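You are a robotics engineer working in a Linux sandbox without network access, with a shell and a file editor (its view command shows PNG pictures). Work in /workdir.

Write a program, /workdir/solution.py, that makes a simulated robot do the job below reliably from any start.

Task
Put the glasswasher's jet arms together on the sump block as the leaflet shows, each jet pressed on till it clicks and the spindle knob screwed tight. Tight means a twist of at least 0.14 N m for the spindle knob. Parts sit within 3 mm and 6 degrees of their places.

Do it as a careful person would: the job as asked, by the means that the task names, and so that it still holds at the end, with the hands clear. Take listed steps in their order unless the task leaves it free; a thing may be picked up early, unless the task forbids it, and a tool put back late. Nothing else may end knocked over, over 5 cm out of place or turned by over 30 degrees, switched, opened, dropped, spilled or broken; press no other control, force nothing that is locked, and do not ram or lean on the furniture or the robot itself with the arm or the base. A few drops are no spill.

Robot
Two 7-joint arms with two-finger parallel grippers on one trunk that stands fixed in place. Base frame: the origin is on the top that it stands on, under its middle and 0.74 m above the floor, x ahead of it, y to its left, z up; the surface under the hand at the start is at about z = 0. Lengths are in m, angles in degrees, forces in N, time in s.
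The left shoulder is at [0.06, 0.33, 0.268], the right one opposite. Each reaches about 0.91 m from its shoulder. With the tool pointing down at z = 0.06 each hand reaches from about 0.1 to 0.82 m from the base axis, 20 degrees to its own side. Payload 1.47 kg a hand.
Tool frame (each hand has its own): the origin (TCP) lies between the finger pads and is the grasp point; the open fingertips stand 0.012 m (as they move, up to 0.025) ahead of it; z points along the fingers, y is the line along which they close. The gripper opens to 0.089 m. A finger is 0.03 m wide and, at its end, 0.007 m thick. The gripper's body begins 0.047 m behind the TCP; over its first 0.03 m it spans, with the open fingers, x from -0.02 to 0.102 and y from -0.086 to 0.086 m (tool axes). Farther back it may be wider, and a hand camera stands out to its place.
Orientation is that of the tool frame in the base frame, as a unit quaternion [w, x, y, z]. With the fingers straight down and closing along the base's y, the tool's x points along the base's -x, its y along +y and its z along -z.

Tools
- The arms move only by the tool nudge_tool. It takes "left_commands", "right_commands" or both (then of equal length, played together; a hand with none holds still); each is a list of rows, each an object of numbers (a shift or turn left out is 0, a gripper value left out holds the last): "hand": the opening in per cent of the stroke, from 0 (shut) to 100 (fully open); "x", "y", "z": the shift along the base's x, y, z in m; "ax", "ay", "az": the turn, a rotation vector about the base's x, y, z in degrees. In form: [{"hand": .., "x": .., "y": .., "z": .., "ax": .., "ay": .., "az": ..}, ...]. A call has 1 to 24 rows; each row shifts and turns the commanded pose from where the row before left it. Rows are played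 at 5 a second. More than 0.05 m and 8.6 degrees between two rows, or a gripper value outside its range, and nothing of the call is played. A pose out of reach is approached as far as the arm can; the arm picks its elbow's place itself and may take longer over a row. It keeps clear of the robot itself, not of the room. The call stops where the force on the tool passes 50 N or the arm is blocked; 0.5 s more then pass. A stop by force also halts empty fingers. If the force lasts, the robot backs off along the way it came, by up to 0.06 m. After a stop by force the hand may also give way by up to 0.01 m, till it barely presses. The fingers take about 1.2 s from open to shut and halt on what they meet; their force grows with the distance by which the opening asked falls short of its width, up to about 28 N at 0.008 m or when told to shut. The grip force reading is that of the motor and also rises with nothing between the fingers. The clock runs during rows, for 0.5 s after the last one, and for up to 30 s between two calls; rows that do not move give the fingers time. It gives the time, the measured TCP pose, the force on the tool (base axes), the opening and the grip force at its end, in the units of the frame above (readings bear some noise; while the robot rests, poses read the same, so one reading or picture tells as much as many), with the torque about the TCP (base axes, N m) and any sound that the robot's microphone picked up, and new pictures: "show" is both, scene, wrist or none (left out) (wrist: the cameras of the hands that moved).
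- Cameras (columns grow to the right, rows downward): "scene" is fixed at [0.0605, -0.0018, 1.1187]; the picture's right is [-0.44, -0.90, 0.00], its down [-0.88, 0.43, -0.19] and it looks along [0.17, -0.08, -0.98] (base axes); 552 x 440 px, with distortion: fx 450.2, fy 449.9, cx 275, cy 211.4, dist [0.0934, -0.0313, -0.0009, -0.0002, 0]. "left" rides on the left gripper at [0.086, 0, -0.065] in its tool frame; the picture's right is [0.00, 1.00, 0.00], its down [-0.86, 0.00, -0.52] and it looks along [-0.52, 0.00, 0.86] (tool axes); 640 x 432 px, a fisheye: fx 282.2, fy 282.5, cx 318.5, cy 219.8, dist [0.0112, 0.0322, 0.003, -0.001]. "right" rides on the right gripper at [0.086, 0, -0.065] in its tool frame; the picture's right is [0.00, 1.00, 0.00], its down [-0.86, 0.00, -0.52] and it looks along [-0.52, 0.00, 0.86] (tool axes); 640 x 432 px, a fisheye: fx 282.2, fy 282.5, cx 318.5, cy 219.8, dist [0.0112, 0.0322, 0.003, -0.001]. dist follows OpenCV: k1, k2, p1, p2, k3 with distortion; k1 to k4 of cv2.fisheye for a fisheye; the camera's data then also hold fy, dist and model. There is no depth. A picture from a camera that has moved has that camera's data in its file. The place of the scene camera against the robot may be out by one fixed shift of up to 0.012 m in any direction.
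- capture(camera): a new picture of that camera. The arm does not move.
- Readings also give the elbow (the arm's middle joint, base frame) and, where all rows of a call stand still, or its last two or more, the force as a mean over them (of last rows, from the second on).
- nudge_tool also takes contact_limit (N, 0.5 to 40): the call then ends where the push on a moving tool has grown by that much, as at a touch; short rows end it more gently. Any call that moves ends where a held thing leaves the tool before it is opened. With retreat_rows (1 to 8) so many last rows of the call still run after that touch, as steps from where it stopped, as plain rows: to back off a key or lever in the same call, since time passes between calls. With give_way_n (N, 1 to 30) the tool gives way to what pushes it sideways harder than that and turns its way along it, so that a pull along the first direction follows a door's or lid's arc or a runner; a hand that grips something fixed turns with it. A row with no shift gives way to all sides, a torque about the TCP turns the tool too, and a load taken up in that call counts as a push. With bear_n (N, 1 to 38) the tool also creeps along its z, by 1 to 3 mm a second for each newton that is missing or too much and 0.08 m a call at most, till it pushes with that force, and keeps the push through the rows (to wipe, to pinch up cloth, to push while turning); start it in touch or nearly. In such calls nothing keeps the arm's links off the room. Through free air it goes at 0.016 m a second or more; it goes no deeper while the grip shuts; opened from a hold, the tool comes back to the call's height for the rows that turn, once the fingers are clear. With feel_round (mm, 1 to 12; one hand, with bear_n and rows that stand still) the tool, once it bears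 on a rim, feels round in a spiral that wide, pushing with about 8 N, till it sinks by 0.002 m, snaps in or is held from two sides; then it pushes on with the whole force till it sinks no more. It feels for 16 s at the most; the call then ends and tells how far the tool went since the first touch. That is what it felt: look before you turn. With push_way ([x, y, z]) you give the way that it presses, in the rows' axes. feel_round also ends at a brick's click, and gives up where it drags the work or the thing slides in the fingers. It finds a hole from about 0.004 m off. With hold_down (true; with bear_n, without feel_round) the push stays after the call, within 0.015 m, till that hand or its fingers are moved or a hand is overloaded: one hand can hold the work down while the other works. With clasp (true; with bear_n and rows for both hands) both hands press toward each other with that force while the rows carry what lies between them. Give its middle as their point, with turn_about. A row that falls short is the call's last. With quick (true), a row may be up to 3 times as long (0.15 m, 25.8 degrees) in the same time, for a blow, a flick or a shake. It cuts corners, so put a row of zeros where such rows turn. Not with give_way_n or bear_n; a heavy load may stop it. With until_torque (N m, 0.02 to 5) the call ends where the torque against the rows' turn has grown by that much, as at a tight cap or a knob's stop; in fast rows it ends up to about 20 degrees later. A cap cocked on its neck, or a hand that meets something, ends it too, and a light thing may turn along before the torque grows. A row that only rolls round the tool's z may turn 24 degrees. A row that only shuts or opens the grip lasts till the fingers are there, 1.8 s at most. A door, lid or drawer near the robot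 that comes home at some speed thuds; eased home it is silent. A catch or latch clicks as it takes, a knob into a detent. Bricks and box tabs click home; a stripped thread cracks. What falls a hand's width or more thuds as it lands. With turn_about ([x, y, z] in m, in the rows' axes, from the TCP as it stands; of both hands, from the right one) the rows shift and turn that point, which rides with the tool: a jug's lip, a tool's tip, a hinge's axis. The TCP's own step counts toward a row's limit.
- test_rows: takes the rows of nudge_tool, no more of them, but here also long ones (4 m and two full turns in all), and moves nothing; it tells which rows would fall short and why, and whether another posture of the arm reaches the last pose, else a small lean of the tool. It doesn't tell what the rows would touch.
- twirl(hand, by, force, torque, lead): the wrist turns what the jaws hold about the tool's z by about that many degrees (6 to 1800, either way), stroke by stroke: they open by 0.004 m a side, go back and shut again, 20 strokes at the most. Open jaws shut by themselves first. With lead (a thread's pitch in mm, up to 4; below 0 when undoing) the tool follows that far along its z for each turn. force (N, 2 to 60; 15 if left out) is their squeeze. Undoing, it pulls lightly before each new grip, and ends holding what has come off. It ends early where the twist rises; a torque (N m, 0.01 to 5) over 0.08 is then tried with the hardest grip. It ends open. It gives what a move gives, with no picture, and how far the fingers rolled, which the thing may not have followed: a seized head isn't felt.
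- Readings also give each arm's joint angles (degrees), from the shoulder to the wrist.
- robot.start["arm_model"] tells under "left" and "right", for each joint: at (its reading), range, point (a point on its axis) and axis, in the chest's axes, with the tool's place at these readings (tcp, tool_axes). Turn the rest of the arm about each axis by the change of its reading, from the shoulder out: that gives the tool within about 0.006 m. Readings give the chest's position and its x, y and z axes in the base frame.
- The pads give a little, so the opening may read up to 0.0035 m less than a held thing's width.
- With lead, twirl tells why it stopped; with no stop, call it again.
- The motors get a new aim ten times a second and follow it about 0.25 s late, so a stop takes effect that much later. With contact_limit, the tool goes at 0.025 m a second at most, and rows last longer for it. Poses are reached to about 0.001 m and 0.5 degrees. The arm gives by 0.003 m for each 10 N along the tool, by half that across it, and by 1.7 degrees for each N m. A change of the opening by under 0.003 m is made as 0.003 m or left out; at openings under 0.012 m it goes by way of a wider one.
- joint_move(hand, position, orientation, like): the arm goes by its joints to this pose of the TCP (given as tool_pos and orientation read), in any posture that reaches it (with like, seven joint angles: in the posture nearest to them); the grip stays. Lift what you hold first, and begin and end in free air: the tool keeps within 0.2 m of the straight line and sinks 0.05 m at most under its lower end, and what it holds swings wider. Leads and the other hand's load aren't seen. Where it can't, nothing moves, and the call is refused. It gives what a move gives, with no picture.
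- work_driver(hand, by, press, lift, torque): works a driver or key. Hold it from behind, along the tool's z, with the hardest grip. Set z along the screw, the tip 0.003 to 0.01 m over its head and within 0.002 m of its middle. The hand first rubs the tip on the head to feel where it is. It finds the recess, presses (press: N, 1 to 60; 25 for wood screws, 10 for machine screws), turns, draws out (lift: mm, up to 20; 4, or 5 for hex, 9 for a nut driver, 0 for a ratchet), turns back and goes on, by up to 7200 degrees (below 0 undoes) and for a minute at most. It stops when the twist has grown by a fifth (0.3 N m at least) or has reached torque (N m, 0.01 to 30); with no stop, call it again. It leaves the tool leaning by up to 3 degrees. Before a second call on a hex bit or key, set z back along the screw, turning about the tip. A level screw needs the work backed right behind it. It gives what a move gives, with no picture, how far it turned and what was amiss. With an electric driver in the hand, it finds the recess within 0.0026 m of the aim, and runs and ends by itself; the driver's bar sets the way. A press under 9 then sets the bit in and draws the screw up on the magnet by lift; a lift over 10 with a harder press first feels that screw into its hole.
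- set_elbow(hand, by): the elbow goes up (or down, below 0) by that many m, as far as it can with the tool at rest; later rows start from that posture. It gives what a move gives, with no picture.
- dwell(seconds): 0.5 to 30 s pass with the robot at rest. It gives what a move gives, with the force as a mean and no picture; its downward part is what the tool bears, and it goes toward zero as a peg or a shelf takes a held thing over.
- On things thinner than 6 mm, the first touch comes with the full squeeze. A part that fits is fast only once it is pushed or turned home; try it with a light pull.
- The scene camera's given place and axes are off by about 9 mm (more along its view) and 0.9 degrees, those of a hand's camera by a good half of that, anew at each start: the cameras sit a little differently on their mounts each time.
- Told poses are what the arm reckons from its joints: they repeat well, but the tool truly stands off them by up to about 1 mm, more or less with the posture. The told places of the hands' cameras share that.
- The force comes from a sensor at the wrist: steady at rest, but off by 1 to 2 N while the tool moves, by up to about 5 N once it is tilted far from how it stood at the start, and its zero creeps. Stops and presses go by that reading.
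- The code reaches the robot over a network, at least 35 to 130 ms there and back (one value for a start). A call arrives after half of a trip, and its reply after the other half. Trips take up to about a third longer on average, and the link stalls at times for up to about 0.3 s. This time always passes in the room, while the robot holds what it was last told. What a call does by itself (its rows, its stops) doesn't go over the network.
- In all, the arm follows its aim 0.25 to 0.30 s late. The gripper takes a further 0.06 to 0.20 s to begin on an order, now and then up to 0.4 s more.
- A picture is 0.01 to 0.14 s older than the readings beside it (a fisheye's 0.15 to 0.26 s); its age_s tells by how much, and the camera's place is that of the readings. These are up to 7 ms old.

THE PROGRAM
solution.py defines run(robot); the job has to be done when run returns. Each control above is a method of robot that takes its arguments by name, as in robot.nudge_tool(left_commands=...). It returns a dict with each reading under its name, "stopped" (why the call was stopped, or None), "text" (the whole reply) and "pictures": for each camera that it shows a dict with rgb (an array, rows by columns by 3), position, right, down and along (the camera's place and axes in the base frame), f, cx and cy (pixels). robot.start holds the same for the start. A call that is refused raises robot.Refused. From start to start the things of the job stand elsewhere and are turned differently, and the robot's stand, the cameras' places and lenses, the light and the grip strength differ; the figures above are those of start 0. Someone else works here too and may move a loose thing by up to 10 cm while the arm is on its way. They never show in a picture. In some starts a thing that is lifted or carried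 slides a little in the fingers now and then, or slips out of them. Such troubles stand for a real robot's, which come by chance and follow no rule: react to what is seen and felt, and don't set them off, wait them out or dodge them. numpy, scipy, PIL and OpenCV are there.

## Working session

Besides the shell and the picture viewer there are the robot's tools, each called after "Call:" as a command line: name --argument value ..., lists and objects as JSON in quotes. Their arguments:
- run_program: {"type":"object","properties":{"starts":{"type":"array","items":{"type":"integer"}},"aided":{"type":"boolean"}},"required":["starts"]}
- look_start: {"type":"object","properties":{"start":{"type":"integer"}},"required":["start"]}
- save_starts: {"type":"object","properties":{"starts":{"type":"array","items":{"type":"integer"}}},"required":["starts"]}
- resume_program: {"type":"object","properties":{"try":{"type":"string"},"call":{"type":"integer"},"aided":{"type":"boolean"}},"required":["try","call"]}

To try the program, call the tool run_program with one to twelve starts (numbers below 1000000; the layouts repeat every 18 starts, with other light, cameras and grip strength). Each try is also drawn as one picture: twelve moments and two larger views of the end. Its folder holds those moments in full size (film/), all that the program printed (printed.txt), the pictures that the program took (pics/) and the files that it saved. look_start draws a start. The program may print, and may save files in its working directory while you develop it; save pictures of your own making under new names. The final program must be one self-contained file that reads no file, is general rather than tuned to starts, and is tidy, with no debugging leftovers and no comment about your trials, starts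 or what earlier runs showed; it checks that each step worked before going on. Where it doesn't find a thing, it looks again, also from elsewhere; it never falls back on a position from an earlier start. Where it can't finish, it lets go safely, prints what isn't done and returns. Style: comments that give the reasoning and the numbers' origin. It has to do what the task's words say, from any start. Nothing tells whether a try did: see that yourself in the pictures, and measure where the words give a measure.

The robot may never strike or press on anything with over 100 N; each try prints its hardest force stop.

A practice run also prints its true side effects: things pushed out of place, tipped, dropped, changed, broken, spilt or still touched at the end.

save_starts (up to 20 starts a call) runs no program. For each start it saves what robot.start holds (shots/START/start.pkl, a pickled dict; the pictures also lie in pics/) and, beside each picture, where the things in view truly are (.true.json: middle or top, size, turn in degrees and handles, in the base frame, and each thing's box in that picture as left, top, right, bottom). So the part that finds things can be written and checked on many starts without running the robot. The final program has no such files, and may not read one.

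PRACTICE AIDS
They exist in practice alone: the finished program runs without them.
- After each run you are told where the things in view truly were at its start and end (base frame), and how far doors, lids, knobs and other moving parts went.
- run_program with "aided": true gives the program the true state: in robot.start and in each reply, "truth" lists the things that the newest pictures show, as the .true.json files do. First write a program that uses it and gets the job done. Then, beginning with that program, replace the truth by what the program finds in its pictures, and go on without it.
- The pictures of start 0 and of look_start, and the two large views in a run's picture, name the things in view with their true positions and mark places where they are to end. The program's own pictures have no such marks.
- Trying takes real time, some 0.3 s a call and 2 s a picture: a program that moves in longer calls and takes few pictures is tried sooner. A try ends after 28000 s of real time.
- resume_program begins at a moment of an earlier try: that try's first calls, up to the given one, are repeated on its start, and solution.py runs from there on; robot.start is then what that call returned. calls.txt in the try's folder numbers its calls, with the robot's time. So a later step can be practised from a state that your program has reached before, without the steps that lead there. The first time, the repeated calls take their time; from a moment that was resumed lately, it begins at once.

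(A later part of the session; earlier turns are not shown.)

```bash
cd /workdir && cat src/e_*.py src/f_*.py
```

```text
# ------------------------------------------------------------------------ what things look like

def turned_edges(profile, bore, eye):
    """The edges of a turned part that show from `eye`, both in the part's own frame."""
    radii, heights = np.array(profile, float).T / 1000
    edges = [arc(radius, z) for radius, z in zip(radii, heights)]
    if bore > 0.003:
        edges += [arc(bore, heights[-1], count=20), arc(bore, heights[0], count=20)]
    for r0, z0, r1, z1 in zip(radii, heights, radii[1:], heights[1:]):
        if z1 > z0:
            # The line of sight grazes a cone's flank this far round from the eye's side.
            cosine = (r0 + (r1 - r0) * (eye[2] - z0) / (z1 - z0)) / max(apart(eye, (0, 0)), 1e-6)
            for side in (-1, 1) if abs(cosine) < 1 else ():
                way = heading(bearing(eye) + side * math.degrees(math.acos(cosine)))
                flank = line(r0 * way + z0 * UP, r1 * way + z1 * UP, 3 + int((z1 - z0) / 0.003))
                edges.append(flank[1:-1])
    edges = join(*edges)
    # An edge is hidden if the way from it to the eye runs through the part.
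    way = edges[:, :1] + np.linspace(0.001, 0.06, 40)[:, None] * unit(eye - edges[:, :1])
    radius, z = np.hypot(way[..., 0], way[..., 1]), way[..., 2]
    solid = ((z > heights[0]) & (z < heights[-1]) & (radius > bore)
             & (radius < np.interp(z, heights, radii) - 1e-4))
    return edges[~solid.any(1)]


def arm_edges(kind):
    """The outline of a jet arm's top face, with its bore and the tops of its nipples."""
    z, (inner, outer) = kind.height, kind.half_widths
    root = math.sqrt(kind.radius ** 2 - inner ** 2)
    bulge = math.degrees(math.acos(inner / kind.radius)) - 8
    edges = [arc(kind.bore, z, count=24)]
    for a in (-1, 1):
        edges.append(arc(kind.radius, z, 90 * a - bulge, 2 * bulge, 8))
        edges.append(line(vec(a * kind.reach, -0.6 * outer, z), vec(a * kind.reach, 0.6 * outer, z), 5))
        edges += [line(vec(a * root, b * inner, z), vec(a * kind.reach, b * outer, z), 24)[1:-1]
                  for b in (-1, 1)]
        edges += [arc(kind.nipple_radius, z + NIPPLE_HEIGHT, count=10) + vec(a * x, 0, 0)
                  for x in kind.nipples]
    return join(*edges)


def nipple_edges(arm, x, view):
    """One nipple and the stretch of the arm's outline next to it."""
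    kind, at = arm.kind, vec(x, 0, 0)
    profile = [(1000 * kind.nipple_radius, 1000 * z) for z in (kind.height, kind.height + NIPPLE_HEIGHT)]
    outline = arm_edges(kind)
    outline = outline[(np.abs(outline[:, 0, 0] - x) < 0.025) & (outline[:, 0, 2] < kind.height + 0.001)]
    return join(outline, turned_edges(profile, 0, arm.local(view.pos) - at) + at)


def block_edges():
    corners = [vec(a * BLOCK_HALF[0], b * BLOCK_HALF[1], BLOCK_TOP)
               for a, b in ((1, 1), (-1, 1), (-1, -1), (1, -1))]
    sides = [line(a, b, 26)[1:-1] for a, b in zip(corners, corners[1:] + corners[:1])]
    return join(*sides, *(arc(radius, BLOCK_TOP) + vec(x, 0, 0) for x, radius in WELLS.values()))


def spindle_edges(block, view):
    """The spindle's thread and the shoulder under it."""
    edges = turned_edges(((6, 124),) + SPINDLE_PROFILE[3:], 0, block.local(view.pos))
    return edges[edges[:, 0, 2] > 0.125]


def edges_of(thing, view):
    eye = thing.local(view.pos)
    if isinstance(thing.kind, Round):
        return turned_edges(thing.kind.profile, thing.kind.bore, eye)
    if isinstance(thing.kind, JetArm):
        return arm_edges(thing.kind)
    return join(block_edges(), turned_edges(SPINDLE_PROFILE, 0, eye))


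def fit_thing(views, thing, spread, search=(), axes=np.eye(3), edges=edges_of):
    """Moves a thing's model till it fits the pictures; gives the thing so moved and the fit's worth,
    which is the share of its edges in sight that were found.

    `spread` holds the expected error of its shift along `axes` (m) and of its turn about them
    (degrees), 0 where it is fixed. `search` lists (index, range, step) to be tried as well.
    """
    spread = np.array(spread, float)
    free = spread > 0
    own = {view: edges(thing, view) for view in views}

    def moved(values):
        change = np.zeros(6)
        change[free] = values
        spin = Rotation.from_rotvec(axes @ change[3:], degrees=True).as_matrix()
        return Thing(thing.kind, thing.pos + axes @ change[:3], spin @ thing.rot)

    def model(view, values):
        return moved(values).carry(own[view])

    values, found, shown = fit_edges(views, model, np.zeros(free.sum()), spread[free])
    if search:
        grids = np.meshgrid(*(np.arange(-span, span + step / 2, step) for _, span, step in search))
        guesses = np.zeros((grids[0].size, 6))
        for (index, _, _), grid in zip(search, grids):
            guesses[:, index] = grid.ravel()
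        rival = fit_edges(views, model, best_guess(views, model, guesses[:, free]), spread[free])
        # Among many guesses one may fit by chance, so it has to be clearly better.
        if rival[1] > found + 0.1 * shown:
            values, found, shown = rival[0], rival[1], max(shown, rival[2])
    return moved(values), found / max(shown, 10)


def ramp(value, low, high):
    return np.clip((value - low) / (high - low), 0, 1)


def colour_maps(view):
    """For each colour, how much each pixel is of it (0 to 1).

    Colours are taken as log ratios to the bench's green in the same picture, which cancels
    exposure and colour cast. Against the bench, grey things come out 0.3 less green than red.
    """
    if view.colours is None:
        logs = np.log(view.rgb + 6)
        ahead = view.pos + view.rot[:, 2] * view.pos[2]
        spots = np.mgrid[-0.25:0.25:0.01, -0.25:0.25:0.01, 0:1].reshape(3, -1).T + ahead * (1, 1, 0)
        samples = view.sample(view.project(spots[view.sees(spots)]), logs)
        greenness = samples[:, 1] - samples[:, 0]
        bench = np.median(samples[greenness > np.percentile(greenness, 85) - 0.12], 0)
        red, green, blue = np.moveaxis(logs - bench, -1, 0)
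        over_red, over_blue = green - red, green - blue
        grey = ramp(-over_red, 0.10, 0.20) * ramp(-over_red, -0.75, -0.55) * ramp(
            -np.abs(over_blue), -0.40, -0.25)
        mat = ramp(-np.abs(over_red), -0.20, -0.12) * ramp(-np.abs(over_blue), -0.22, -0.14)
        lit = (mat * ramp(green, -1.0, -0.75)).astype(np.float32)
        # Black plastic is glossy and mirrors the green, so it is told by being darker than the
        # bench right around it.
        shade = green - cv2.blur(lit * green, (61, 61)) / (cv2.blur(lit, (61, 61)) + 0.02)
        dull = ramp(-np.abs(over_red + 0.1), -0.45, -0.30) * ramp(-np.abs(over_blue), -0.35, -0.22)
        view.colours = {
            "bench": lit,
            "grey": grey,
            "blue": ramp(-over_blue, 0.22, 0.42),
            "red": ramp(-over_red, 0.70, 1.00) * ramp(-over_blue, -0.75, -0.50),
            "yellow": ramp(over_blue, 0.45, 0.75) * ramp(-over_red, 0.20, 0.35),
            "green": ramp(over_blue, 0.18, 0.32) * ramp(over_red, 0.10, 0.25),
            "white": grey * ramp(green, 0.10, 0.30),
            "black": np.maximum(dull * ramp(-shade, 0.40, 0.60), grey * ramp(-shade, 0.15, 0.30))}
    return view.colours


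# ------------------------------------------------------------------------------ finding things

# Plans of the bench cover what the hands can reach, in cells of 3 mm.
CELL = 0.003
PLAN = np.moveaxis(np.mgrid[-0.06:0.84:CELL, -0.99:0.90:CELL], 0, -1)


def plan_of(views, z, colours):
    """The named colours on the level z as seen from above, nearer cameras counting for more."""
    points = np.dstack([PLAN, np.full(PLAN.shape[:2], z)])
    sums, total = np.zeros((len(colours),) + PLAN.shape[:2], np.float32), 1e-6
    for view in views:
        pixels = view.project(points)
        weight = (view.sample(pixels, view.open_pixels()) * view.in_frame(pixels)
                  * (view.pos[2] / np.linalg.norm(points - view.pos, axis=-1)) ** 4)
        total = total + weight
        for layer, colour in zip(sums, colours):
            layer += weight * view.sample(pixels, colour_maps(view)[colour])
    return sums / total


def best_match(layers, pattern, radius, yaws):
    """Lays a pattern on a plan at every place and yaw; gives the best place, yaw and score.

    `pattern(x, y)` lists (layer, region, weight); the score is the weighted mean of the regions.
    """
    cells = int(radius / CELL)
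    x, y = np.mgrid[-cells:cells + 1, -cells:cells + 1] * CELL
    best = (None, None, -1.0)
    for yaw in yaws:
        c, s = heading(yaw)[:2]
        score = sum(weight * cv2.filter2D(layers[layer], -1, (region / region.sum()).astype(np.float32),
                                          borderType=cv2.BORDER_CONSTANT)
                    for layer, region, weight in pattern(c * x + s * y, c * y - s * x))
        cell = np.unravel_index(score.argmax(), score.shape)
        if score[cell] > best[2]:
            best = (vec(PLAN[cell], 0), yaw, float(score[cell]))
    return best


def closest(views, pos, count):
    return sorted(views, key=lambda view: not view.sees(pos[None])[0] or apart(view.pos, pos))[:count]


def fit_block(views, block, span):
    search = ((0, span, 0.002), (1, span, 0.002), (5, 3, 1)) if span else ()
    return fit_thing(closest(views, block.pos, 4), block, (0.003, 0.003, 0, 0, 0, 2), search)


def find_block(views):
    def pattern(x, y):
        out = np.maximum(np.abs(x) - BLOCK_HALF[0], np.abs(y) - BLOCK_HALF[1])
        return [(0, (out < 0) & (out > -0.02), 0.5), (1, (out > 0.004) & (out < 0.025), 0.5)]

    pos, yaw, score = best_match(plan_of(views, BLOCK_TOP, ("grey", "bench")), pattern, 0.16,
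                                 range(0, 180, 3))
    if score < 0.6:
        return None
    # Only its two unlike wells tell the block's ends apart.
    fits = [fit_block(views, standing("block", pos, yaw + half_turn), 0.006) for half_turn in (0, 180)]
    return max(fits, key=lambda fit: fit[1])[0]


def find_leaflet(views):
    """Its front foot: a pale strip with bench before it and on both sides."""
    def pattern(x, y):
        beside = np.abs(y) - LEAFLET_WIDTH / 2
        strip = (x > 0) & (x < 0.03)
        return [(0, strip & (beside < 0), 0.35), (1, (x < 0) & (x > -0.03) & (beside < 0), 0.35),
                (1, strip & (beside > 0) & (beside < 0.03), 0.3)]

    pos, yaw, score = best_match(plan_of(views, 0.002, ("grey", "bench")), pattern, 0.25,
                                 np.arange(-30, 31, 1.5))
    return standing("leaflet", pos, yaw) if score > 0.6 else None


def find_bench(views):
    """The bench top's far end and its two sides, where walls may stand."""
    top = plan_of(views, 0.0, ("bench",))[0] > 0.5
    rows = np.flatnonzero(top.sum(1) * CELL > 0.15)
    columns = np.flatnonzero(top.sum(0) * CELL > 0.15)
    return PLAN[rows[-1], 0, 0], PLAN[0, columns[0], 1], PLAN[0, columns[-1], 1]


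def find_jet_arm(views, kind):
    def pattern(x, y):
        beside = np.abs(y) - np.interp(np.abs(x), (0, kind.reach), kind.half_widths)
        beyond = np.abs(x) - kind.reach
        return [(0, (beside < -0.002) & (beyond < 0), 0.4),
                (1, (beside > 0.003) & (beside < 0.012) & (beyond < 0), 0.3),
                (2, (beside < -0.002) & (beyond > 0) & (beyond < CAP_LENGTH), 0.3)]

    layers = plan_of(views, kind.height - 0.002, ("grey", "bench", kind.colour))
    pos, yaw, score = best_match(layers, pattern, 0.15, range(0, 180, 2))
    if score < 0.62:
        return None
    return fit_thing(closest(views, pos, 3), standing(kind, pos, yaw), (0.003, 0.003, 0, 0, 0, 2),
                     ((0, 0.004, 0.002), (1, 0.004, 0.002), (5, 2, 1)))[0]


def coloured_rims(kind):
    """Points round the stretch of a part that has its colour: of the filter, only the collar."""
    profile = kind.profile[2:] if kind is FILTER else kind.profile
    return join(*(arc(radius / 1000, z / 1000, count=24)[:, 0] for radius, z in profile))


def likeness(view, thing):
    """How well a patch of the part's colour fills just the part's outline; None if out of sight."""
    rims = thing.carry(coloured_rims(thing.kind))
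    if view.sees(rims).mean() < 0.9:
        return None
    pixels = view.project(rims)
    pad = 4 + int(0.006 * view.lens["f"] / np.linalg.norm(thing.pos - view.pos))
    corner = np.maximum(pixels.min(0).astype(int) - pad - 1, 0)
    end = pixels.max(0).astype(int) + pad + 2
    window = np.s_[corner[1]:end[1], corner[0]:end[0]]
    colour, bench = (colour_maps(view)[name][window] for name in (thing.kind.colour, "bench"))

    def filled(outline):
        mask = np.zeros(colour.shape, np.uint8)
        corners = cv2.convexHull(np.round((outline - corner) * 16).astype(np.int32))
        return cv2.fillConvexPoly(mask, corners, 1, cv2.LINE_8, 4)

    inside = filled(pixels)
    away = cv2.distanceTransform(1 - inside, cv2.DIST_L2, 3)
    around = (away > 1.5) & (away <= pad)
    inside = cv2.erode(inside, np.ones((2, 2), np.uint8))
    if thing.kind in (RING, FILTER):
        inside &= 1 - filled(view.project(thing.carry(arc(thing.kind.bore, thing.kind.height)[:, 0])))
    if not inside.any() or not around.any():
        return None
    # The bench around it tells a real part from its drawing in the leaflet.
    return (colour[inside > 0].mean() * max(1 - 2.5 * colour[around].mean(), 0)
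            * ramp(bench[around].mean(), 0.0, 0.35))


def poses_in(view, kind, tilts):
    """How parts of this kind would rest if the patches of their colour were such parts."""
    mask = (colour_maps(view)[kind.colour] * view.open_pixels() > 0.5).astype(np.uint8)
    _, _, boxes, middles = cv2.connectedComponentsWithStats(mask)
    poses = [resting(kind, (0, 0), yaw, tilt) for tilt in tilts
             for yaw in (range(0, 360, 20) if tilt % 180 else (0,))]
    for part, (box, pixel) in product(poses, zip(boxes[1:], middles[1:])):
        way, middle = view.ray(pixel), part.carry(coloured_rims(kind)).mean(0)
        if way[2] < -0.3:
            distance = (middle[2] - view.pos[2]) / way[2]
            size = max(box[2:4]) * distance / view.lens["f"]
            if 1.2 * kind.radius < size < 1.5 * math.hypot(2 * kind.radius, kind.height):
                yield Thing(kind, part.pos + (view.pos + distance * way - middle) * (1, 1, 0), part.rot)


def find_round(views, kind, tilts, taken):
    """Parts of this kind on the bench with their scores, the best first, clear of `taken` things."""
    rated = []
    for part in (part for view in views for part in poses_in(view, kind, tilts)):
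        if any(covers(other, part.middle) for other in taken):
            continue
        scores = [score for view in views if apart(view.pos, part.pos) < 1.8 * view.pos[2]
                  and (score := likeness(view, part)) is not None]
        if scores:
            # Other things hide a part from some sides, so the better half of the views decides.
            rated.append((np.mean(sorted(scores)[len(scores) // 2:]), part))
    found = []
    for score, part in sorted(rated, key=lambda pair: -pair[0]):
        if score > 0.4 and all(apart(part.middle, other.middle) > 1.7 * kind.radius for _, other in found):
            found.append((score, part))
    return found


def patch_outline(view, part):
    """The outline, to a third of a pixel, of the patch of the part's colour that is nearest to it."""
    mask = (colour_maps(view)[part.kind.colour] * view.open_pixels()).astype(np.float32)
    mask = (cv2.resize(mask, None, fx=3, fy=3) > 0.5).astype(np.uint8)
    outlines = [(contour[:, 0] - 1) / 3 for contour in cv2.findContours(
        mask, cv2.RETR_EXTERNAL, cv2.CHAIN_APPROX_NONE)[0] if len(contour) > 150]
    return min(outlines, key=lambda pixels: np.linalg.norm(pixels.mean(0) - view.project(part.middle)),
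               default=None)


def match_outline(view, outline, part):
    """Shifts a part onto an outline; gives how far they still differ (px) and the part so shifted.

    They are compared by how far each reaches in 36 directions. Blur may shrink a patch all round.
    """
    ways = unit(arc(1, 0)[:, 0, :2])
    for _ in range(2):
        pixels = view.project(part.carry(coloured_rims(part.kind)))
        gaps = (outline @ ways.T).max(0) - (pixels @ ways.T).max(0)
        shift = 2 * gaps @ ways / len(ways)
        way = view.ray(view.project(part.middle) + shift)
        middle = view.pos + way * (part.middle[2] - view.pos[2]) / way[2]
        part = Thing(part.kind, part.pos + middle - part.middle, part.rot)
    return np.std(gaps - ways @ shift) + 0.1 * abs(gaps.mean() + 1), part


def socket_sign(view, part):
    """For a jet whose foot would face the camera, 1 if its dark socket shows and -1 if not; else 0."""
    if part.kind not in (BLUE_JET, RED_JET) or unit(part.local(view.pos))[2] > -0.5:
        return 0
    inner, outer = (view.sample(view.project(part.carry(arc(radius, 0)[:, 0]))).mean()
                    for radius in (0.002, 0.006))
    return 1 if inner < 0.8 * outer else -1


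def find_again(view, part):
    """A loose part as a close look shows it, however it rests, or None if it is not there."""
    kind, is_round = part.kind, isinstance(part.kind, Round)
    seen, worth = fit_thing([view], part, (0.003, 0.003, 0, 0, 0, 0 if is_round else 2),
                            ((0, 0.009, 0.001), (1, 0.009, 0.001)))
    outline = patch_outline(view, part) if is_round else None
    if outline is None:
        return seen if worth > 0.4 else None
    # Edges that are found speak for a way of resting, an outline that differs speaks against it.
    rated = [(worth - min(match_outline(view, outline, seen)[0], 1.2) + 0.1, worth, seen)]
    for tilt in (0, *kind.tilts):
        poses = [resting(kind, part.middle, yaw, tilt)
                 for yaw in (range(0, 360, 6) if tilt % 180 else (part.yaw,))]
        misfit, pose = min((match_outline(view, outline, pose) for pose in poses), key=lambda pair: pair[0])
        pose, worth = fit_thing([view], pose, (0.001, 0.001, 0, 0, 0, 0))
        if apart(pose.middle, part.middle) < 0.03:
            rated.append((worth - min(misfit, 1.2), worth, pose))
    _, worth, seen = max(rated, key=lambda entry: entry[0] + 0.3 * socket_sign(view, entry[2]))
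    return seen if worth > 0.4 else None


def find_crescent(view, arm, x):
    """Shifts an arm along itself till a nipple's side, which is always in shade, is where it shows."""
    radius, foot = arm.kind.nipple_radius, vec(x, 0, arm.kind.height)
    facing = bearing(arm.local(view.pos) - foot)
    side = join(*(arc(radius, z, facing - 50, 100, 7) for z in np.linspace(0.001, 0.0045, 4)))
    beside = join(arc(radius + 0.0012, 0, facing - 90, 180, 14),
                  arc(radius - 0.0012, NIPPLE_HEIGHT, facing - 70, 140, 10))
    shifts = np.arange(-0.004, 0.0041, 0.00025)[:, None] * vec(1, 0, 0)
    dark, light = (np.log(view.sample(view.project(arm.carry(foot + shifts[:, None] + edges[:, 0])))
                          + 10).mean((1, 2)) for edges in (side, beside))
    best = (light - dark).argmax()
    # The side is about 0.3 darker; a tenth of that may be no more than grain.
    return Thing(arm.kind, arm.carry(shifts[best]), arm.rot) if light[best] - dark[best] > 0.1 else arm


def covers(thing, pos):
    """Whether a place on the bench is taken up by that thing."""
    x, y, _ = thing.local(pos)
    if isinstance(thing.kind, Round):
        return apart(thing.middle, pos) < thing.kind.radius + apart(thing.middle, thing.pos) + 0.005
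    if isinstance(thing.kind, JetArm):
        return abs(x) < thing.kind.reach + CAP_LENGTH + 0.008 and abs(y) < thing.kind.radius
    if thing.kind == "leaflet":
        return x > 0 and abs(y) < LEAFLET_WIDTH / 2 + 0.005
    return abs(x) < BLOCK_HALF[0] + 0.01 and abs(y) < BLOCK_HALF[1] + 0.01
```

```bash
cd /workdir && cat src/g_*.py src/h_*.py
```

```text
# ------------------------------------------------------------------------------------- hands

class Kinematics:
    """One arm's joints, from the model that the robot gives at the start."""

    def __init__(self, start, side):
        model = start["arm_model"][side]
        axes, origin = np.array(start["chest axes"], float).T, np.array(start["chest position"])
        self.at = np.radians(model["at"])
        # Near the end of the wrist's roll, or with the wrist straight, the arm swings its elbow.
        limits = np.array(model["range"]) + np.outer([4, 4, 4, 3, 4, 4, 18], (1, -1))
        limits[[2, 4]], limits[5, 0] = ((-30, 30), (-100, 100)), 15
        self.low, self.high = np.radians(limits).T
        self.points = np.array(model["point"]) @ axes.T + origin
        self.axes = unit(np.array(model["axis"]) @ axes.T)
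        self.tcp = axes @ model["tcp"] + origin
        self.tool = Rotation.from_matrix(axes @ np.array(model["tool_axes"]).T).as_matrix()
        self.shoulder = self.points[1]

    def forward(self, joints):
        """The tool's place and axes, and each joint's point and axis."""
        rot, shift, points, axes = np.eye(3), np.zeros(3), [], []
        turns = Rotation.from_rotvec(self.axes * (joints - self.at)[:, None]).as_matrix()
        for point, axis, turned in zip(self.points, self.axes, turns):
            points.append(rot @ point + shift)
            axes.append(rot @ axis)
            rot = rot @ turned
            shift = points[-1] - rot @ point
        return rot @ self.tcp + shift, rot @ self.tool, np.array(points), np.array(axes)

    def drift(self, joints):
        """How far the tool is pushed sideways for each mm that a push from below lifts it.

        It is the joints that give. Taken as equal springs they overstate the drift by about half.
        """
        tcp, _, points, axes = self.forward(joints)
        slopes = np.cross(axes, tcp - points)
        give = slopes.T @ slopes[:, 2]
        return 0.65 * vec(give[:2], 0) / give[2]

    def solve(self, pos, rot):
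        """Joint angles for a pose, with the elbow above the arm as its own control likes it."""
        joints = np.radians([0.0, -20, 0, 130, 0, 65, 0])
        swing = bearing(pos - self.shoulder) - bearing(self.forward(joints)[0] - self.shoulder)
        joints[0] = math.radians(wrap(swing)) * np.sign(self.axes[0, 2])
        _, tool, _, axes = self.forward(joints)
        joints[6] = np.clip(Rotation.from_matrix(rot @ tool.T).as_rotvec() @ axes[6], -3, 3)
        ease = vec(1, 1, 0.3, 1, 1, 1, 1)       # the third joint is the one that swings the elbow
        for _ in range(30):
            tcp, tool, points, axes = self.forward(joints)
            miss = np.r_[pos - tcp, 0.2 * Rotation.from_matrix(rot @ tool.T).as_rotvec()]
            if np.linalg.norm(miss) < 2e-4:
                return joints if (joints > self.low).all() and (joints < self.high).all() else None
            slopes = np.vstack([np.cross(axes, tcp - points).T, 0.2 * axes.T]) * ease
            step = ease * (slopes.T @ np.linalg.solve(slopes @ slopes.T + 1e-4 * np.eye(6), miss))
            joints = joints + step * min(1, 0.3 / np.abs(step).max())
        return None


class Hand:
    """An arm with its gripper and camera."""

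    def __init__(self, robot, side):
        self.robot, self.side = robot, side
        self.arm = Kinematics(robot.start, side)
        self.mount = np.zeros(6)
        self.load = None        # what it holds, as a Thing in the tool frame
        self.lean = 0           # the lean with which it took that
        self.heard = ""
        self.note(robot.start)
        self.aim = self.pos, self.rot       # the commanded pose, to which rows are added

    def note(self, reply):
        self.reply = reply
        self.pos = np.array(reply[self.side + "_tool_pos"])
        w, x, y, z = reply[self.side + "_orientation"]
        self.rot = Rotation.from_quat([x, y, z, w]).as_matrix()
        self.width = reply[self.side + "_width"]
        self.force = np.array(reply[self.side + "_contact_force"])
        self.joints = np.radians(reply[self.side + "_joint angles"])
        self.heard += str(reply.get("heard", ""))
        return reply

    def check_grip(self):
        # The pads give, so a held thing reads up to 3.5 mm narrower than it is.
        if self.load and self.width < 2 * self.load.kind.radius - 0.005:
            name, self.load = self.load.kind.name, None
            raise Trouble(f"the {name} is no longer between the fingers")

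    def play(self, rows, **options):
        """Plays rows; tells whether they ran to their end."""
        for first in range(0, len(rows), 24):
            commands = {self.side + "_commands": rows[first:first + 24]}
            reply = self.note(self.robot.nudge_tool(**commands, **options))
            stopped = reply["stopped"] or "out of reach" in reply["text"]
            if stopped or "bear_n" in options:
                self.aim = self.pos, self.rot
            self.check_grip()
            if stopped:
                return False
        return True

    def rows(self, *poses, step=0.04):
        """Rows in straight lines through the poses, within the limits of 0.05 m and 8.6 degrees."""
        rows, here = [], self.aim
        for pos, rot in poses:
            shift = pos - here[0]
            spin = Rotation.from_matrix(rot @ here[1].T).as_rotvec(degrees=True)
            count = math.ceil(max(np.linalg.norm(shift) / step, np.linalg.norm(spin) / 8, 1e-6))
            rows += [dict(zip(("x", "y", "z", "ax", "ay", "az"),
                              (vec(shift, spin) / count).tolist()))] * count
            here = pos, rot
        return rows

    def reaches(self, *poses):
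        """Whether the robot itself would follow straight lines through the poses."""
        rows = self.rows(*poses, step=0.3)[:24]
        return "fall short" not in self.robot.test_rows(**{self.side + "_commands": rows})["text"]

    def try_move(self, pos, rot=None, step=0.04, **options):
        pose = pos, self.aim[1] if rot is None else rot
        rows = self.rows(pose, step=step)
        self.aim = pose
        return self.play(rows, **options)

    def move(self, pos, rot=None):
        if not self.try_move(pos, rot) and np.linalg.norm(self.pos - pos) > 0.003:
            raise Trouble(f"the {self.side} hand was held up on its way")

    def lower(self, depth, force, step=0.04):
        """Goes straight down by `depth`, or till it meets that force."""
        return self.try_move(self.aim[0] - depth * UP, step=step, contact_limit=force)

    def press_home(self, depth, force):
        """Goes down by up to `depth` and presses till something snaps, or with that force.

        Gives whether it snapped, and how far under its first height it ended.
        """
        self.play([{}])
        top, idle, self.heard = self.pos[2], self.force[2], ""
        self.lower(depth, 3, step=0.0015)
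        # Left to itself the arm would drift outward as it gives and drag the work along. So it
        # goes in steps of 3 mm, about 4 N each, and aims as far inward as it is made to drift.
        start, drift = self.aim[0], self.arm.drift(self.joints)
        for push in np.arange(0.003, 0.04, 0.003):
            aim = start - push * UP
            if ("snap" in self.heard or self.force[2] - idle > force or top - self.pos[2] > depth + 0.005
                    or not self.try_move(aim - drift * (self.pos[2] - aim[2] - 0.001))):
                break
        # The arm is wound up like a spring, and would jump down if the fingers opened now.
        bottom = self.pos[2]
        self.try_move(vec(start[:2], bottom + 0.002))
        return "snap" in self.heard, top - bottom

    def twirl(self, torque, lead):
        """Screws on what it holds for up to a minute; tells whether that torque was reached."""
        reply = self.note(self.robot.twirl(hand=self.side, by=1800, force=20, torque=torque, lead=lead))
        self.aim, self.load = (self.pos, self.rot), None
        return "torque asked" in str(reply["stopped"])

    def set_opening(self, width):
        self.play([{"hand": float(np.clip(100 * width / STROKE, 0, 100))}])

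    def swing(self, joints):
        """Goes to a posture by the joints; tells whether it got there."""
        pos, rot = self.arm.forward(joints)[:2]
        x, y, z, w = Rotation.from_matrix(rot).as_quat().tolist()
        try:
            stopped = self.note(self.robot.joint_move(
                hand=self.side, position=pos.tolist(), orientation=[w, x, y, z],
                like=np.degrees(joints).tolist()))["stopped"]
        except self.robot.Refused:
            return False
        self.aim = (self.pos, self.rot) if stopped else (pos, rot)
        self.check_grip()
        return not stopped

    def look(self):
        # A still row first, since the fisheye's picture is up to 0.26 s old.
        self.play([{}])
        picture = self.robot.capture(camera=self.side)["pictures"][self.side]
        return View(picture, self.pos, self.rot, self.width, self.mount)

    def held(self):
        """Its load in the base frame."""
        return Thing(self.load.kind, self.pos + self.rot @ self.load.pos, self.rot @ self.load.rot)

    def hold(self, thing):
        self.load = thing.seen_from(self.pos, self.rot)


# ---------------------------------------------------------------------------- keeping clear
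# What is in the way is kept as balls, rows of (x, y, z, radius); most are bare points.

def balls(points, radius=0.0):
    points = np.reshape(points, (-1, 3))
    return np.c_[points, np.full(len(points), radius)]


def surface(thing):
    """Points on a thing, close enough together that no finger gets between them."""
    kind = thing.kind
    if isinstance(kind, Round):
        radii, heights = np.array(kind.profile, float).T / 1000
        levels = np.union1d(heights, np.arange(0, kind.height, 0.012))
        edges = join(*(arc(np.interp(z, heights, radii), z, count=24) for z in levels))
    elif isinstance(kind, JetArm):
        tip = vec(kind.reach + CAP_LENGTH, kind.half_widths[1], kind.height)
        edges = join(arm_edges(kind), *(line(tip * (a, -1, 1), tip * (a, 1, 1), 5) for a in (-1, 1)))
    elif kind == "block":
        edges = join(block_edges(), block_edges() * (1.06, 1.11, 0.15), arc(0.021, BOSS_TOP),
                     *(arc(0.006, z, count=8) for z in np.arange(SPINDLE_TOP, BOSS_TOP, -0.01)))
    else:
        half = vec(0, LEAFLET_WIDTH / 2, 0)
        slope = np.linspace(vec(0, 0, 0.004), vec(LEAFLET_DEPTH, 0, LEAFLET_HEIGHT), 40)
        edges = join(*(line(at - half, at + half, 36) for at in slope))
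    return balls(thing.carry(edges[:, 0]))


def fixtures(hands, bench):
    """The walls at the bench's edges, the camera mast and the arms' own bases."""
    far, right, left = bench
    corners = [vec(-0.1, right, 0), vec(far, right, 0), vec(far, left, 0), vec(-0.1, left, 0)]
    found = [balls(line(a + z * UP, b + z * UP, int(apart(a, b) / 0.025))[:, 0])
             for a, b in zip(corners, corners[1:]) for z in np.arange(0.02, 0.7, 0.04)]
    # The mast is 5 cm in radius at its foot. The robot's own control keeps 75 mm from a base's axis.
    found.append(balls(arc(0.05, 0.05, count=60)[:, 0]))
    for pos, radius, height in [(np.zeros(3), 0.035, 0.8)] + [
            (hand.arm.shoulder * (1, 1, 0), 0.073, 0.3) for hand in hands]:
        found.append(balls(pos + np.arange(0, height, 0.015)[:, None] * UP, radius))
    return np.vstack(found)


def load_box(load):
    points = surface(load)[:, :3]
    low, high = points.min(0), points.max(0)
    return [(low[0], high[0], low[1], high[1], high[2])]


def clearance(obstacles, pos, rot, boxes):
    """The least distance between boxes in the tool frame and the obstacles, up to 5 cm."""
    local = (obstacles[:, :3] - pos) @ rot
    # Even at travel height the gripper ends 0.45 m up; what is higher only matters to the arm.
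    near = (np.abs(local[:, :2]) < 0.25).all(1) & (obstacles[:, 2] < 0.45)
    x, y, z = local[near].T[:, :, None]
    x0, x1, y0, y1, front = np.transpose(boxes)
    gaps = np.maximum([np.maximum(x0 - x, x - x1), np.maximum(y0 - y, y - y1), z - front], 0)
    return (np.linalg.norm(gaps, axis=0) - obstacles[near, 3:]).min(initial=0.05)


def links(arm, joints):
    """Balls along an arm from its elbow to its wrist; its tubes and joints are 0.11 m thick."""
    points = arm.forward(joints)[2]
    return balls([np.linspace(points[a], points[b], 6) for a, b in ((3, 5), (5, 6))], 0.055)


def arm_clearance(obstacles, arm, joints):
    own = links(arm, joints)
    underside = (own[:, 2] - own[:, 3]).min()
    # The arm is bound to stand close to its own base, and keeps clear of that by itself.
    high = obstacles[(obstacles[:, 2] + obstacles[:, 3] > underside - 0.05)
                     & (np.hypot(*(obstacles[:, :2] - arm.shoulder[:2]).T) > 0.01)]
    gaps = np.linalg.norm(high[:, None, :3] - own[:, :3], axis=-1) - high[:, 3:] - own[:, 3]
    return gaps.min(initial=underside)


def parking(hand, walls=None):
    """Joints that fold an arm away, as far to its own side as the walls allow, if they are known."""
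    for swing in (10,) if walls is None else (65, 50, 35, 20, 10):
        yaw = swing if hand.side == "left" else -swing
        pos, rot = vec(hand.arm.shoulder[:2], 0.33) + 0.27 * heading(yaw), pointing_down(yaw + 180)
        if swing == 10 or clearance(walls, pos, rot, gripper_boxes(STROKE)) > 0.03:
            return hand.arm.solve(pos, rot)


def resting_arm(arm, joints):
    """An arm as an obstacle to the other one, with its gripper and camera."""
    pos, rot, points, axes = arm.forward(joints)
    gripper = [pos + rot @ vec(x, 0, z) for x, z in ((0, -0.02), (0, -0.1), (0.06, -0.08))]
    # The shoulder's and the elbow's motors stand out sideways from the upper arm.
    upper = [np.linspace(arm.shoulder, points[3], 7) + side * axes[1] for side in (-0.06, 0, 0.06)]
    return np.vstack([balls(upper, 0.058), links(arm, joints), balls(gripper, 0.075)])


def lowest(pos, rot, boxes):
    """The height of the boxes' lowest corner."""
    x0, x1, y0, y1, front = np.transpose(boxes)
    corners = np.array([(x, y, front) for x in (x0, x1) for y in (y0, y1)])
    return pos[2] + np.einsum("i,cib->cb", rot[2], corners).min()


# A swing by the joints may sink 5 cm; from this height it still clears the spindle with the
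# longest load. The lower ones are for the edge of an arm's reach.
TRAVEL_HEIGHTS = (0.29, 0.25, 0.22)


def way_out(rot):
    """How a hand draws back for each metre that it rises: along its own axis, if that is steep."""
    back = -rot[:, 2]
    return vec(back[:2] / max(back[2], 2 * math.hypot(*back[:2])), 1)


@dataclass
class Approach:
    """A way for a hand to come down to a pose in a straight line."""
    hand: Hand
    pos: np.ndarray
    rot: np.ndarray
    posture: np.ndarray     # the joints at travel height
    opening: float

    def back(self, rise):
        """The place on the way in that lies so much higher."""
        return self.pos + rise * way_out(self.rot)


def posture_over(arm, pos, rot):
    """The joints that hold the tool at travel height, drawn back from a pose."""
    for height in TRAVEL_HEIGHTS:
        joints = arm.solve(pos + (height - pos[2]) * way_out(rot), rot)
        if joints is not None:
            return joints
    return None


def approaches(hand, poses, opening, obstacles, least=0.002):
    """The poses that a hand can come down to with this opening, the best first.

    `poses` are (place, axes, penalty); a penalty of 1 weighs as much as 1 mm less room.
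    """
    rated, boxes = [], gripper_boxes(opening)
    for pos, rot, penalty in poses:
        # The wrist is in the middle of its range when the camera looks back at the shoulder.
        roll = abs(wrap(yaw_of(rot) - bearing(hand.arm.shoulder - pos)))
        if roll < 165 and apart(pos, hand.arm.shoulder) < 0.85 and lowest(pos, rot, boxes[10:]) > 0.008:
            room = clearance(obstacles, pos, rot, boxes)
            if room >= least:
                rated.append((penalty + roll / 60 - 1000 * min(room, 0.012), pos, rot))
    for _, pos, rot in sorted(rated, key=lambda entry: entry[0]):
        joints = hand.arm.solve(pos, rot)
        way = Approach(hand, pos, rot, None if joints is None else posture_over(hand.arm, pos, rot), opening)
        if (way.posture is not None
                and min(arm_clearance(obstacles, hand.arm, at) for at in (joints, way.posture)) > 0.005
                and min(clearance(obstacles, way.back(rise), rot, boxes)
                        for rise in np.arange(0.03, 0.2, 0.03)) >= least):
            yield way


def grip_pose(part, yaw, lean=0.0):
    """Where the tool has to stand to hold a part by its sides."""
    kind, rot, slant = part.kind, pointing_down(yaw, lean), abs(math.sin(math.radians(lean)))
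    tips = rot[:, 2] * tip_lead(2 * kind.radius)
    if part.fallen:
        # Its foot has to stand out past the fingers, so that it can be set down on it.
        along = 0.012 + math.sin(math.radians(part.tilt)) * max(0.0045, kind.height - 0.024)
        return vec(part.pos[:2], 0.0015 + 0.0165 * slant) + along * heading(part.yaw) - tips, rot
    # A leaning finger comes down on one corner, so the part is taken nearer to that corner.
    offset = 0.014 * np.clip(lean / 35, -1, 1)
    return part.pos + (kind.grip + (0.0165 - abs(offset)) * slant) * UP - offset * rot[:, 0] - tips, rot


def landing_pose(load, pos, yaw, lean):
    """Where the tool has to stand for its load to touch the bench with its foot over a place."""
    rot = pointing_down(yaw, lean)
    drop = min(load.pos @ rot[2], (surface(load)[:, :3] @ rot[2]).min(),
               lowest(np.zeros(3), rot, gripper_boxes(2 * load.kind.radius)[:10]) - 0.001)
    return vec((pos - rot @ load.pos)[:2], -drop), rot


def tool_pose(load, pos, yaw, tilt=np.eye(3)):
    """Where the tool has to stand for its load to stand at a place, upright or so tilted."""
    rot = tilt @ turn("z", yaw) @ load.rot.T
    return pos - rot @ load.pos, rot


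def under_fingertips(kind, lean):
    """A part as it stands to a hand that presses on its top with shut fingers and this lean."""
    rot = pointing_down(0, lean)
    # Leaning fingers press with their lower corner; off the part's axis that would make it jam.
    contact = rot @ vec(0.014 * np.sign(lean), 0, tip_lead(0))
    return standing(kind, (0, 0, 0)).seen_from(kind.height * UP - contact, rot)


def load_of(kind, lean):
    """How a part will sit in a hand that takes it with this lean."""
    part = standing(kind, (0, 0, 0))
    return part.seen_from(*grip_pose(part, 0, lean))
```

```bash
cd /workdir && cat src/i_*.py
```

```text
# ----------------------------------------------------------------------- the leaflet's steps

@dataclass(frozen=True, eq=False)
class Step:
    """One part to be fitted, `x` along the thing that takes it and with its foot on `level`."""
    kind: object
    x: float
    level: float
    yaw: float = 0.0        # against the block
    arm: "Step" = None      # for a jet, the step that mounts its arm

    @property
    def entry(self):
        """The height at which its foot first meets what takes it."""
        if self.arm:
            return self.level + NIPPLE_HEIGHT
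        return BLOCK_TOP if self.kind in WELLS else SPINDLE_TOP

    @property
    def release(self):
        """The height of its foot when it is let go.

        Below 0.088 the gripper's body would land on the spindle, so from there a part slides down.
        Under a jet, its arm rocks over the rim of the part below, 15 mm from the spindle.
        """
        if self.arm:
            return self.level - (abs(self.x) - 0.015) * math.tan(math.radians(self.arm.kind.play))
        return self.level if self.x else max(self.level, 0.088)


def jet_steps(kind, arm):
    return [Step(kind, side * x, arm.level + arm.kind.height, arm=arm)
            for x in arm.kind.nipples for side in (1, -1)]


# Each level on the spindle is the one below plus the height of the part on it.
WASH = Step(WASH_ARM, 0, 0.075)
RINSE = Step(RINSE_ARM, 0, 0.117, yaw=90)
STEPS = [Step(PIPE, WELLS[PIPE][0], WELL_FLOOR), Step(FILTER, WELLS[FILTER][0], WELL_FLOOR),
         Step(RING, 0, BOSS_TOP), WASH, *jet_steps(BLUE_JET, WASH), Step(SPACER, 0, 0.095),
         RINSE, *jet_steps(RED_JET, RINSE), Step(RING, 0, 0.131), Step(KNOB, 0, SHOULDER_TOP)]

# A lean lets a hand reach nearer to its shoulder or farther from it. At 33 and -60 degrees its
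# body all but touches the bench. Parts are only fitted with a slight one, and the knob with none.
LEANS = (0, 8, -8, 15, -15, 22, -22, 28, 33, -45, -55)
FITTING_LEANS = LEANS[:5]
STEEPEST = -60


def strain(hand, pos, lean=0):
    """How awkward a place is for a hand, which is at its best upright and 0.4 m from its shoulder."""
    reach = np.linalg.norm((pos - hand.arm.shoulder)[..., :2], axis=-1)
    return np.maximum(np.abs(reach - 0.4), 0.1) + abs(lean) / 30


class Scene:
    """What is known of the bench, and the ways in which the hands can work on it."""

    def __init__(self, hands):
        self.hands = hands
        self.block = self.leaflet = self.fixed = None
        self.parked = {hand: parking(hand) for hand in hands}
        self.loose = []
        self.done = []          # the steps whose parts are on the block
        self.clicked = []       # those of them whose jets have clicked
        self.barred = set()     # (step, hand, lean) that the robot refused
        self.turned = {WASH: 0.0, RINSE: 0.0}       # how far each arm has turned off its place

    def seat(self, step):
        """A step's part as it sits once it is fitted."""
        base = self.seat(step.arm) if step.arm else self.block
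        return standing(step.kind, vec(base.carry(vec(step.x, 0, 0))[:2], step.level),
                        base.yaw + step.yaw + self.turned.get(step, 0))

    def tilt(self, step):
        """How a part has to be tilted to go on straight: a jet, like its arm under the push."""
        play = math.copysign(step.arm.kind.play, step.x) if step.arm else 0
        return Rotation.from_rotvec(play * self.seat(step).rot[:, 1], degrees=True).as_matrix()

    def fitted(self, but=None):
        return [self.seat(step) for step in self.done if step is not but]

    def spindle(self):
        return standing(SPINDLE, self.block.pos)

    def needed(self, kind):
        return kind.count - sum(step.kind is kind for step in self.done)

    def missing(self):
        return [kind for kind in (WASH_ARM, RINSE_ARM) + ROUND_KINDS
                if len(self.parts(kind)) < self.needed(kind)]

    def parts(self, kind):
        return [part for part in self.loose if part.kind is kind]

    def other(self, hand):
        return self.hands[hand is self.hands[0]]

    def obstacles(self, hand, part=None, step=None):
        """All that is in a hand's way, but for that loose part and the part of that step."""
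        things = [self.block] + [thing for thing in self.loose if thing is not part]
        idle = self.other(hand)
        return np.vstack([self.fixed, resting_arm(idle.arm, self.parked[idle])]
                         + [surface(thing) for thing in things + self.fitted(step)])

    def find_all(self, views):
        """Takes in a round of pictures; tells whether they show the block and the leaflet."""
        views = [view.past(self.fitted()) for view in views]
        # Close looks and touch have told the block's place better than these pictures can.
        stays = self.block and fit_block(views, self.block, 0)[1] > 0.3
        block, leaflet = self.block if stays else find_block(views), self.leaflet or find_leaflet(views)
        if not block or not leaflet:
            return False
        self.block, self.leaflet = block, leaflet
        self.fixed = np.vstack([fixtures(self.hands, find_bench(views)), surface(leaflet)])
        self.parked = {hand: parking(hand, self.fixed) for hand in self.hands}
        self.find_loose([view.past([block] + self.fitted()) for view in views])
        return True

    def find_loose(self, views):
        arms = [find_jet_arm(views, kind) for kind in (WASH_ARM, RINSE_ARM) if self.needed(kind)]
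        self.loose = [arm for arm in arms if arm]
        taken = [thing for thing in (self.block, self.leaflet, *self.loose) if thing]
        for fallen in (False, True):
            rated = [pair for kind in ROUND_KINDS if kind in self.missing()
                     for pair in find_round(views, kind, kind.tilts if fallen else (0,), taken)]
            # The pipe and the knob are both black, so the best matches of all kinds choose first.
            for _, part in sorted(rated, key=lambda pair: -pair[0]):
                if part.kind in self.missing() and not any(covers(other, part.middle) for other in self.loose):
                    self.loose.append(part)

    def ways_to_pick(self, part, hand, lean, also=(), turns=(180, 0)):
        """For an arm or a fallen part, `turns` are the hand's possible yaws against its own."""
        obstacles = np.vstack([self.obstacles(hand, part), *also])
        any_yaw = isinstance(part.kind, Round) and not part.fallen
        yaws = range(0, 360, 10) if any_yaw else np.add(part.yaw, turns)
        poses = [(*grip_pose(part, yaw, lean), 0) for yaw in yaws]
        # A part is found to within a millimetre, so a tight spot may be entered with 3 mm a side.
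        for gap in (0.006, 0.003):
            yield from approaches(hand, poses, 2 * (part.kind.radius + gap), obstacles)
        # The pads are wide enough to take it even if they stop 7 mm short.
        poses = [(pos - 0.007 * heading(yaw_of(rot)), rot, 0) for pos, rot, _ in poses if any_yaw]
        yield from approaches(hand, poses, 2 * (part.kind.radius + 0.003), obstacles)

    # A plan is a part, the ways to pick it, and the lean at which to set it down again, if at all.

    def plans_to_right(self, part):
        """A fallen part is taken with its top toward the camera and set down with the camera high.

        That turns it by up to 75 degrees, and from there it rocks onto its foot by itself. One that
        has fallen beyond its side is first laid on its side.
        """
        by = part.tilt - 90 if part.tilt > 100 else 90
        # The raised corner of a leaning finger has to stay under the part's axis.
        for lean, hand in product((15, 8) if part.kind.radius > 0.01 else (8, 0), self.hands):
            yield part, self.ways_to_pick(part, hand, lean, turns=(180,)), max(lean - by, STEEPEST)

    def plans_to_shift(self, part):
        for lean in LEANS[:3] if part.fallen else LEANS:
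            for hand in sorted(self.hands, key=lambda hand: strain(hand, part.pos)):
                yield part, self.ways_to_pick(part, hand, lean), lean

    def plans_to_fetch(self, step, holds):
        """Taking a part so that it can be fitted comes first, then what would make that possible."""
        parts, seat = self.parts(step.kind), self.seat(step)
        choices = [(part, hand, lean) for part in parts if not part.fallen for hand, lean in holds]
        choices.sort(key=lambda choice: strain(choice[1], choice[0].pos, choice[2]) + strain(choice[1], seat.pos))
        return chain(((choice[0], self.ways_to_pick(*choice), None) for choice in choices),
                     *(self.plans_to_right(part) for part in parts if part.fallen),
                     *map(self.plans_to_shift, parts))

    def ways_to_seat(self, step, hand, load):
        seat = self.seat(step)
        foot, poses = vec(seat.pos[:2], step.release), []
        for turned in (0, 180) if isinstance(step.kind, JetArm) else range(0, 360, 10):
            # A jet is best held with the fingers on either side of its arm, away from the others.
            penalty = abs(wrap(turned, 180)) / 10 if step.arm else 0
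            poses.append((*tool_pose(load, foot, seat.yaw + turned, self.tilt(step)), penalty))
        return approaches(hand, poses, 2 * step.kind.radius + 0.011,
                          self.obstacles(hand, step=step.arm))

    def holds_for(self, step):
        """The hands and leans with which a step's part could be fitted."""
        for leans in ([0],) if step.kind is KNOB else (FITTING_LEANS, LEANS[:7]):
            holds = [(hand, lean) for lean in leans for hand in self.hands
                     if (step, hand, lean) not in self.barred
                     and any(self.ways_to_seat(step, hand, load_of(step.kind, lean)))]
            if holds:
                break
        return holds

    def ways_to_tamp(self, step):
        """Ways down onto a jet's top. Flat fingertips keep it straight, so lean counts the most."""
        hands = sorted(self.hands, key=lambda hand: strain(hand, self.seat(step).pos))
        for lean, hand in product(LEANS[:7], hands):
            yield from self.ways_to_seat(step, hand, under_fingertips(step.kind, lean))

    def ways_to_straddle(self, step):
        """Ways down with a finger on either side of a mounted arm's end, where it ought to be."""
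        kind, hub, yaw = step.kind, self.seat(step).pos, self.block.yaw + step.yaw
        along = kind.reach - 0.03
        off = along * math.radians(abs(self.turned[step]))
        opening = min(kind.width_at(along) + 2 * (off + 0.01), STROKE)
        ends = [standing(kind, hub + along * heading(way), way) for way in (yaw, yaw + 180)]
        for hand, end, lean in sorted(product(self.hands, ends, FITTING_LEANS),
                                      key=lambda entry: strain(entry[0], entry[1].pos, entry[2])):
            # With the camera facing the hub, the picture shows the whole arm and the block.
            poses = [(*grip_pose(end, end.yaw + 180, lean), 0), (*grip_pose(end, end.yaw, lean), 5)]
            yield from approaches(hand, poses, opening, self.obstacles(hand, step=step))

    def ways_to_set_down(self, hand, lean, holds):
        """Ways to free places where the load can be righted or taken with one of the `holds`."""
        load, kind, obstacles = hand.load, hand.load.kind, self.obstacles(hand)
        low = obstacles[obstacles[:, 2] < 0.2]
        places = np.mgrid[0.12:0.6:0.03, -0.6:0.6:0.03, 0:1].reshape(3, -1).T
        room = np.array([(np.hypot(*(low[:, :2] - place[:2]).T) - low[:, 3]).min() for place in places])
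        # The jet arms will sweep 0.14 m round the spindle; a hand needs 5 cm more to come down.
        room = np.minimum(room, np.linalg.norm(places - self.block.pos, axis=1) - 0.15)
        effort = strain(hand, places) + np.min([strain(taker, places, lean) for taker, lean in holds], 0)
        for index in np.argsort(0.2 * effort - np.minimum(room, 0.08))[:60]:
            place = places[index]
            if room[index] < kind.radius + 0.015 or covers(self.leaflet, place):
                continue
            poses = [(*landing_pose(load, place, yaw, lean), 0) for yaw in range(0, 360, 15)]
            for way in approaches(hand, poses, 2 * kind.radius + 0.011, obstacles, 0.006):
                part = settled(Thing(kind, place, way.rot @ load.rot))
                onward = ((ways for _, ways, _ in self.plans_to_right(part)) if part.fallen
                          else (self.ways_to_pick(part, *hold) for hold in holds))
                if clearance(obstacles, way.pos, way.rot, load_box(load)) > 0.02 and any(map(any, onward)):
                    yield way
                    break

    def in_the_way(self, step):
        """Loose parts that no hand could come down on once this step's arm is on the spindle."""
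        seat = self.seat(step)
        # The arm turns a few degrees as it is worked on, and its jets stand on top of it.
        arm = [surface(standing(step.kind, seat.pos + rise * UP, seat.yaw + turned))
               for turned in (-8, 0, 8) for rise in (0, 0.012)]
        return [part for part in self.loose if part.kind is not step.kind
                and apart(part.pos, seat.pos) < 0.25
                and not any(any(self.ways_to_pick(part, hand, lean, arm))
                            for lean in LEANS[:3] for hand in self.hands)]
```

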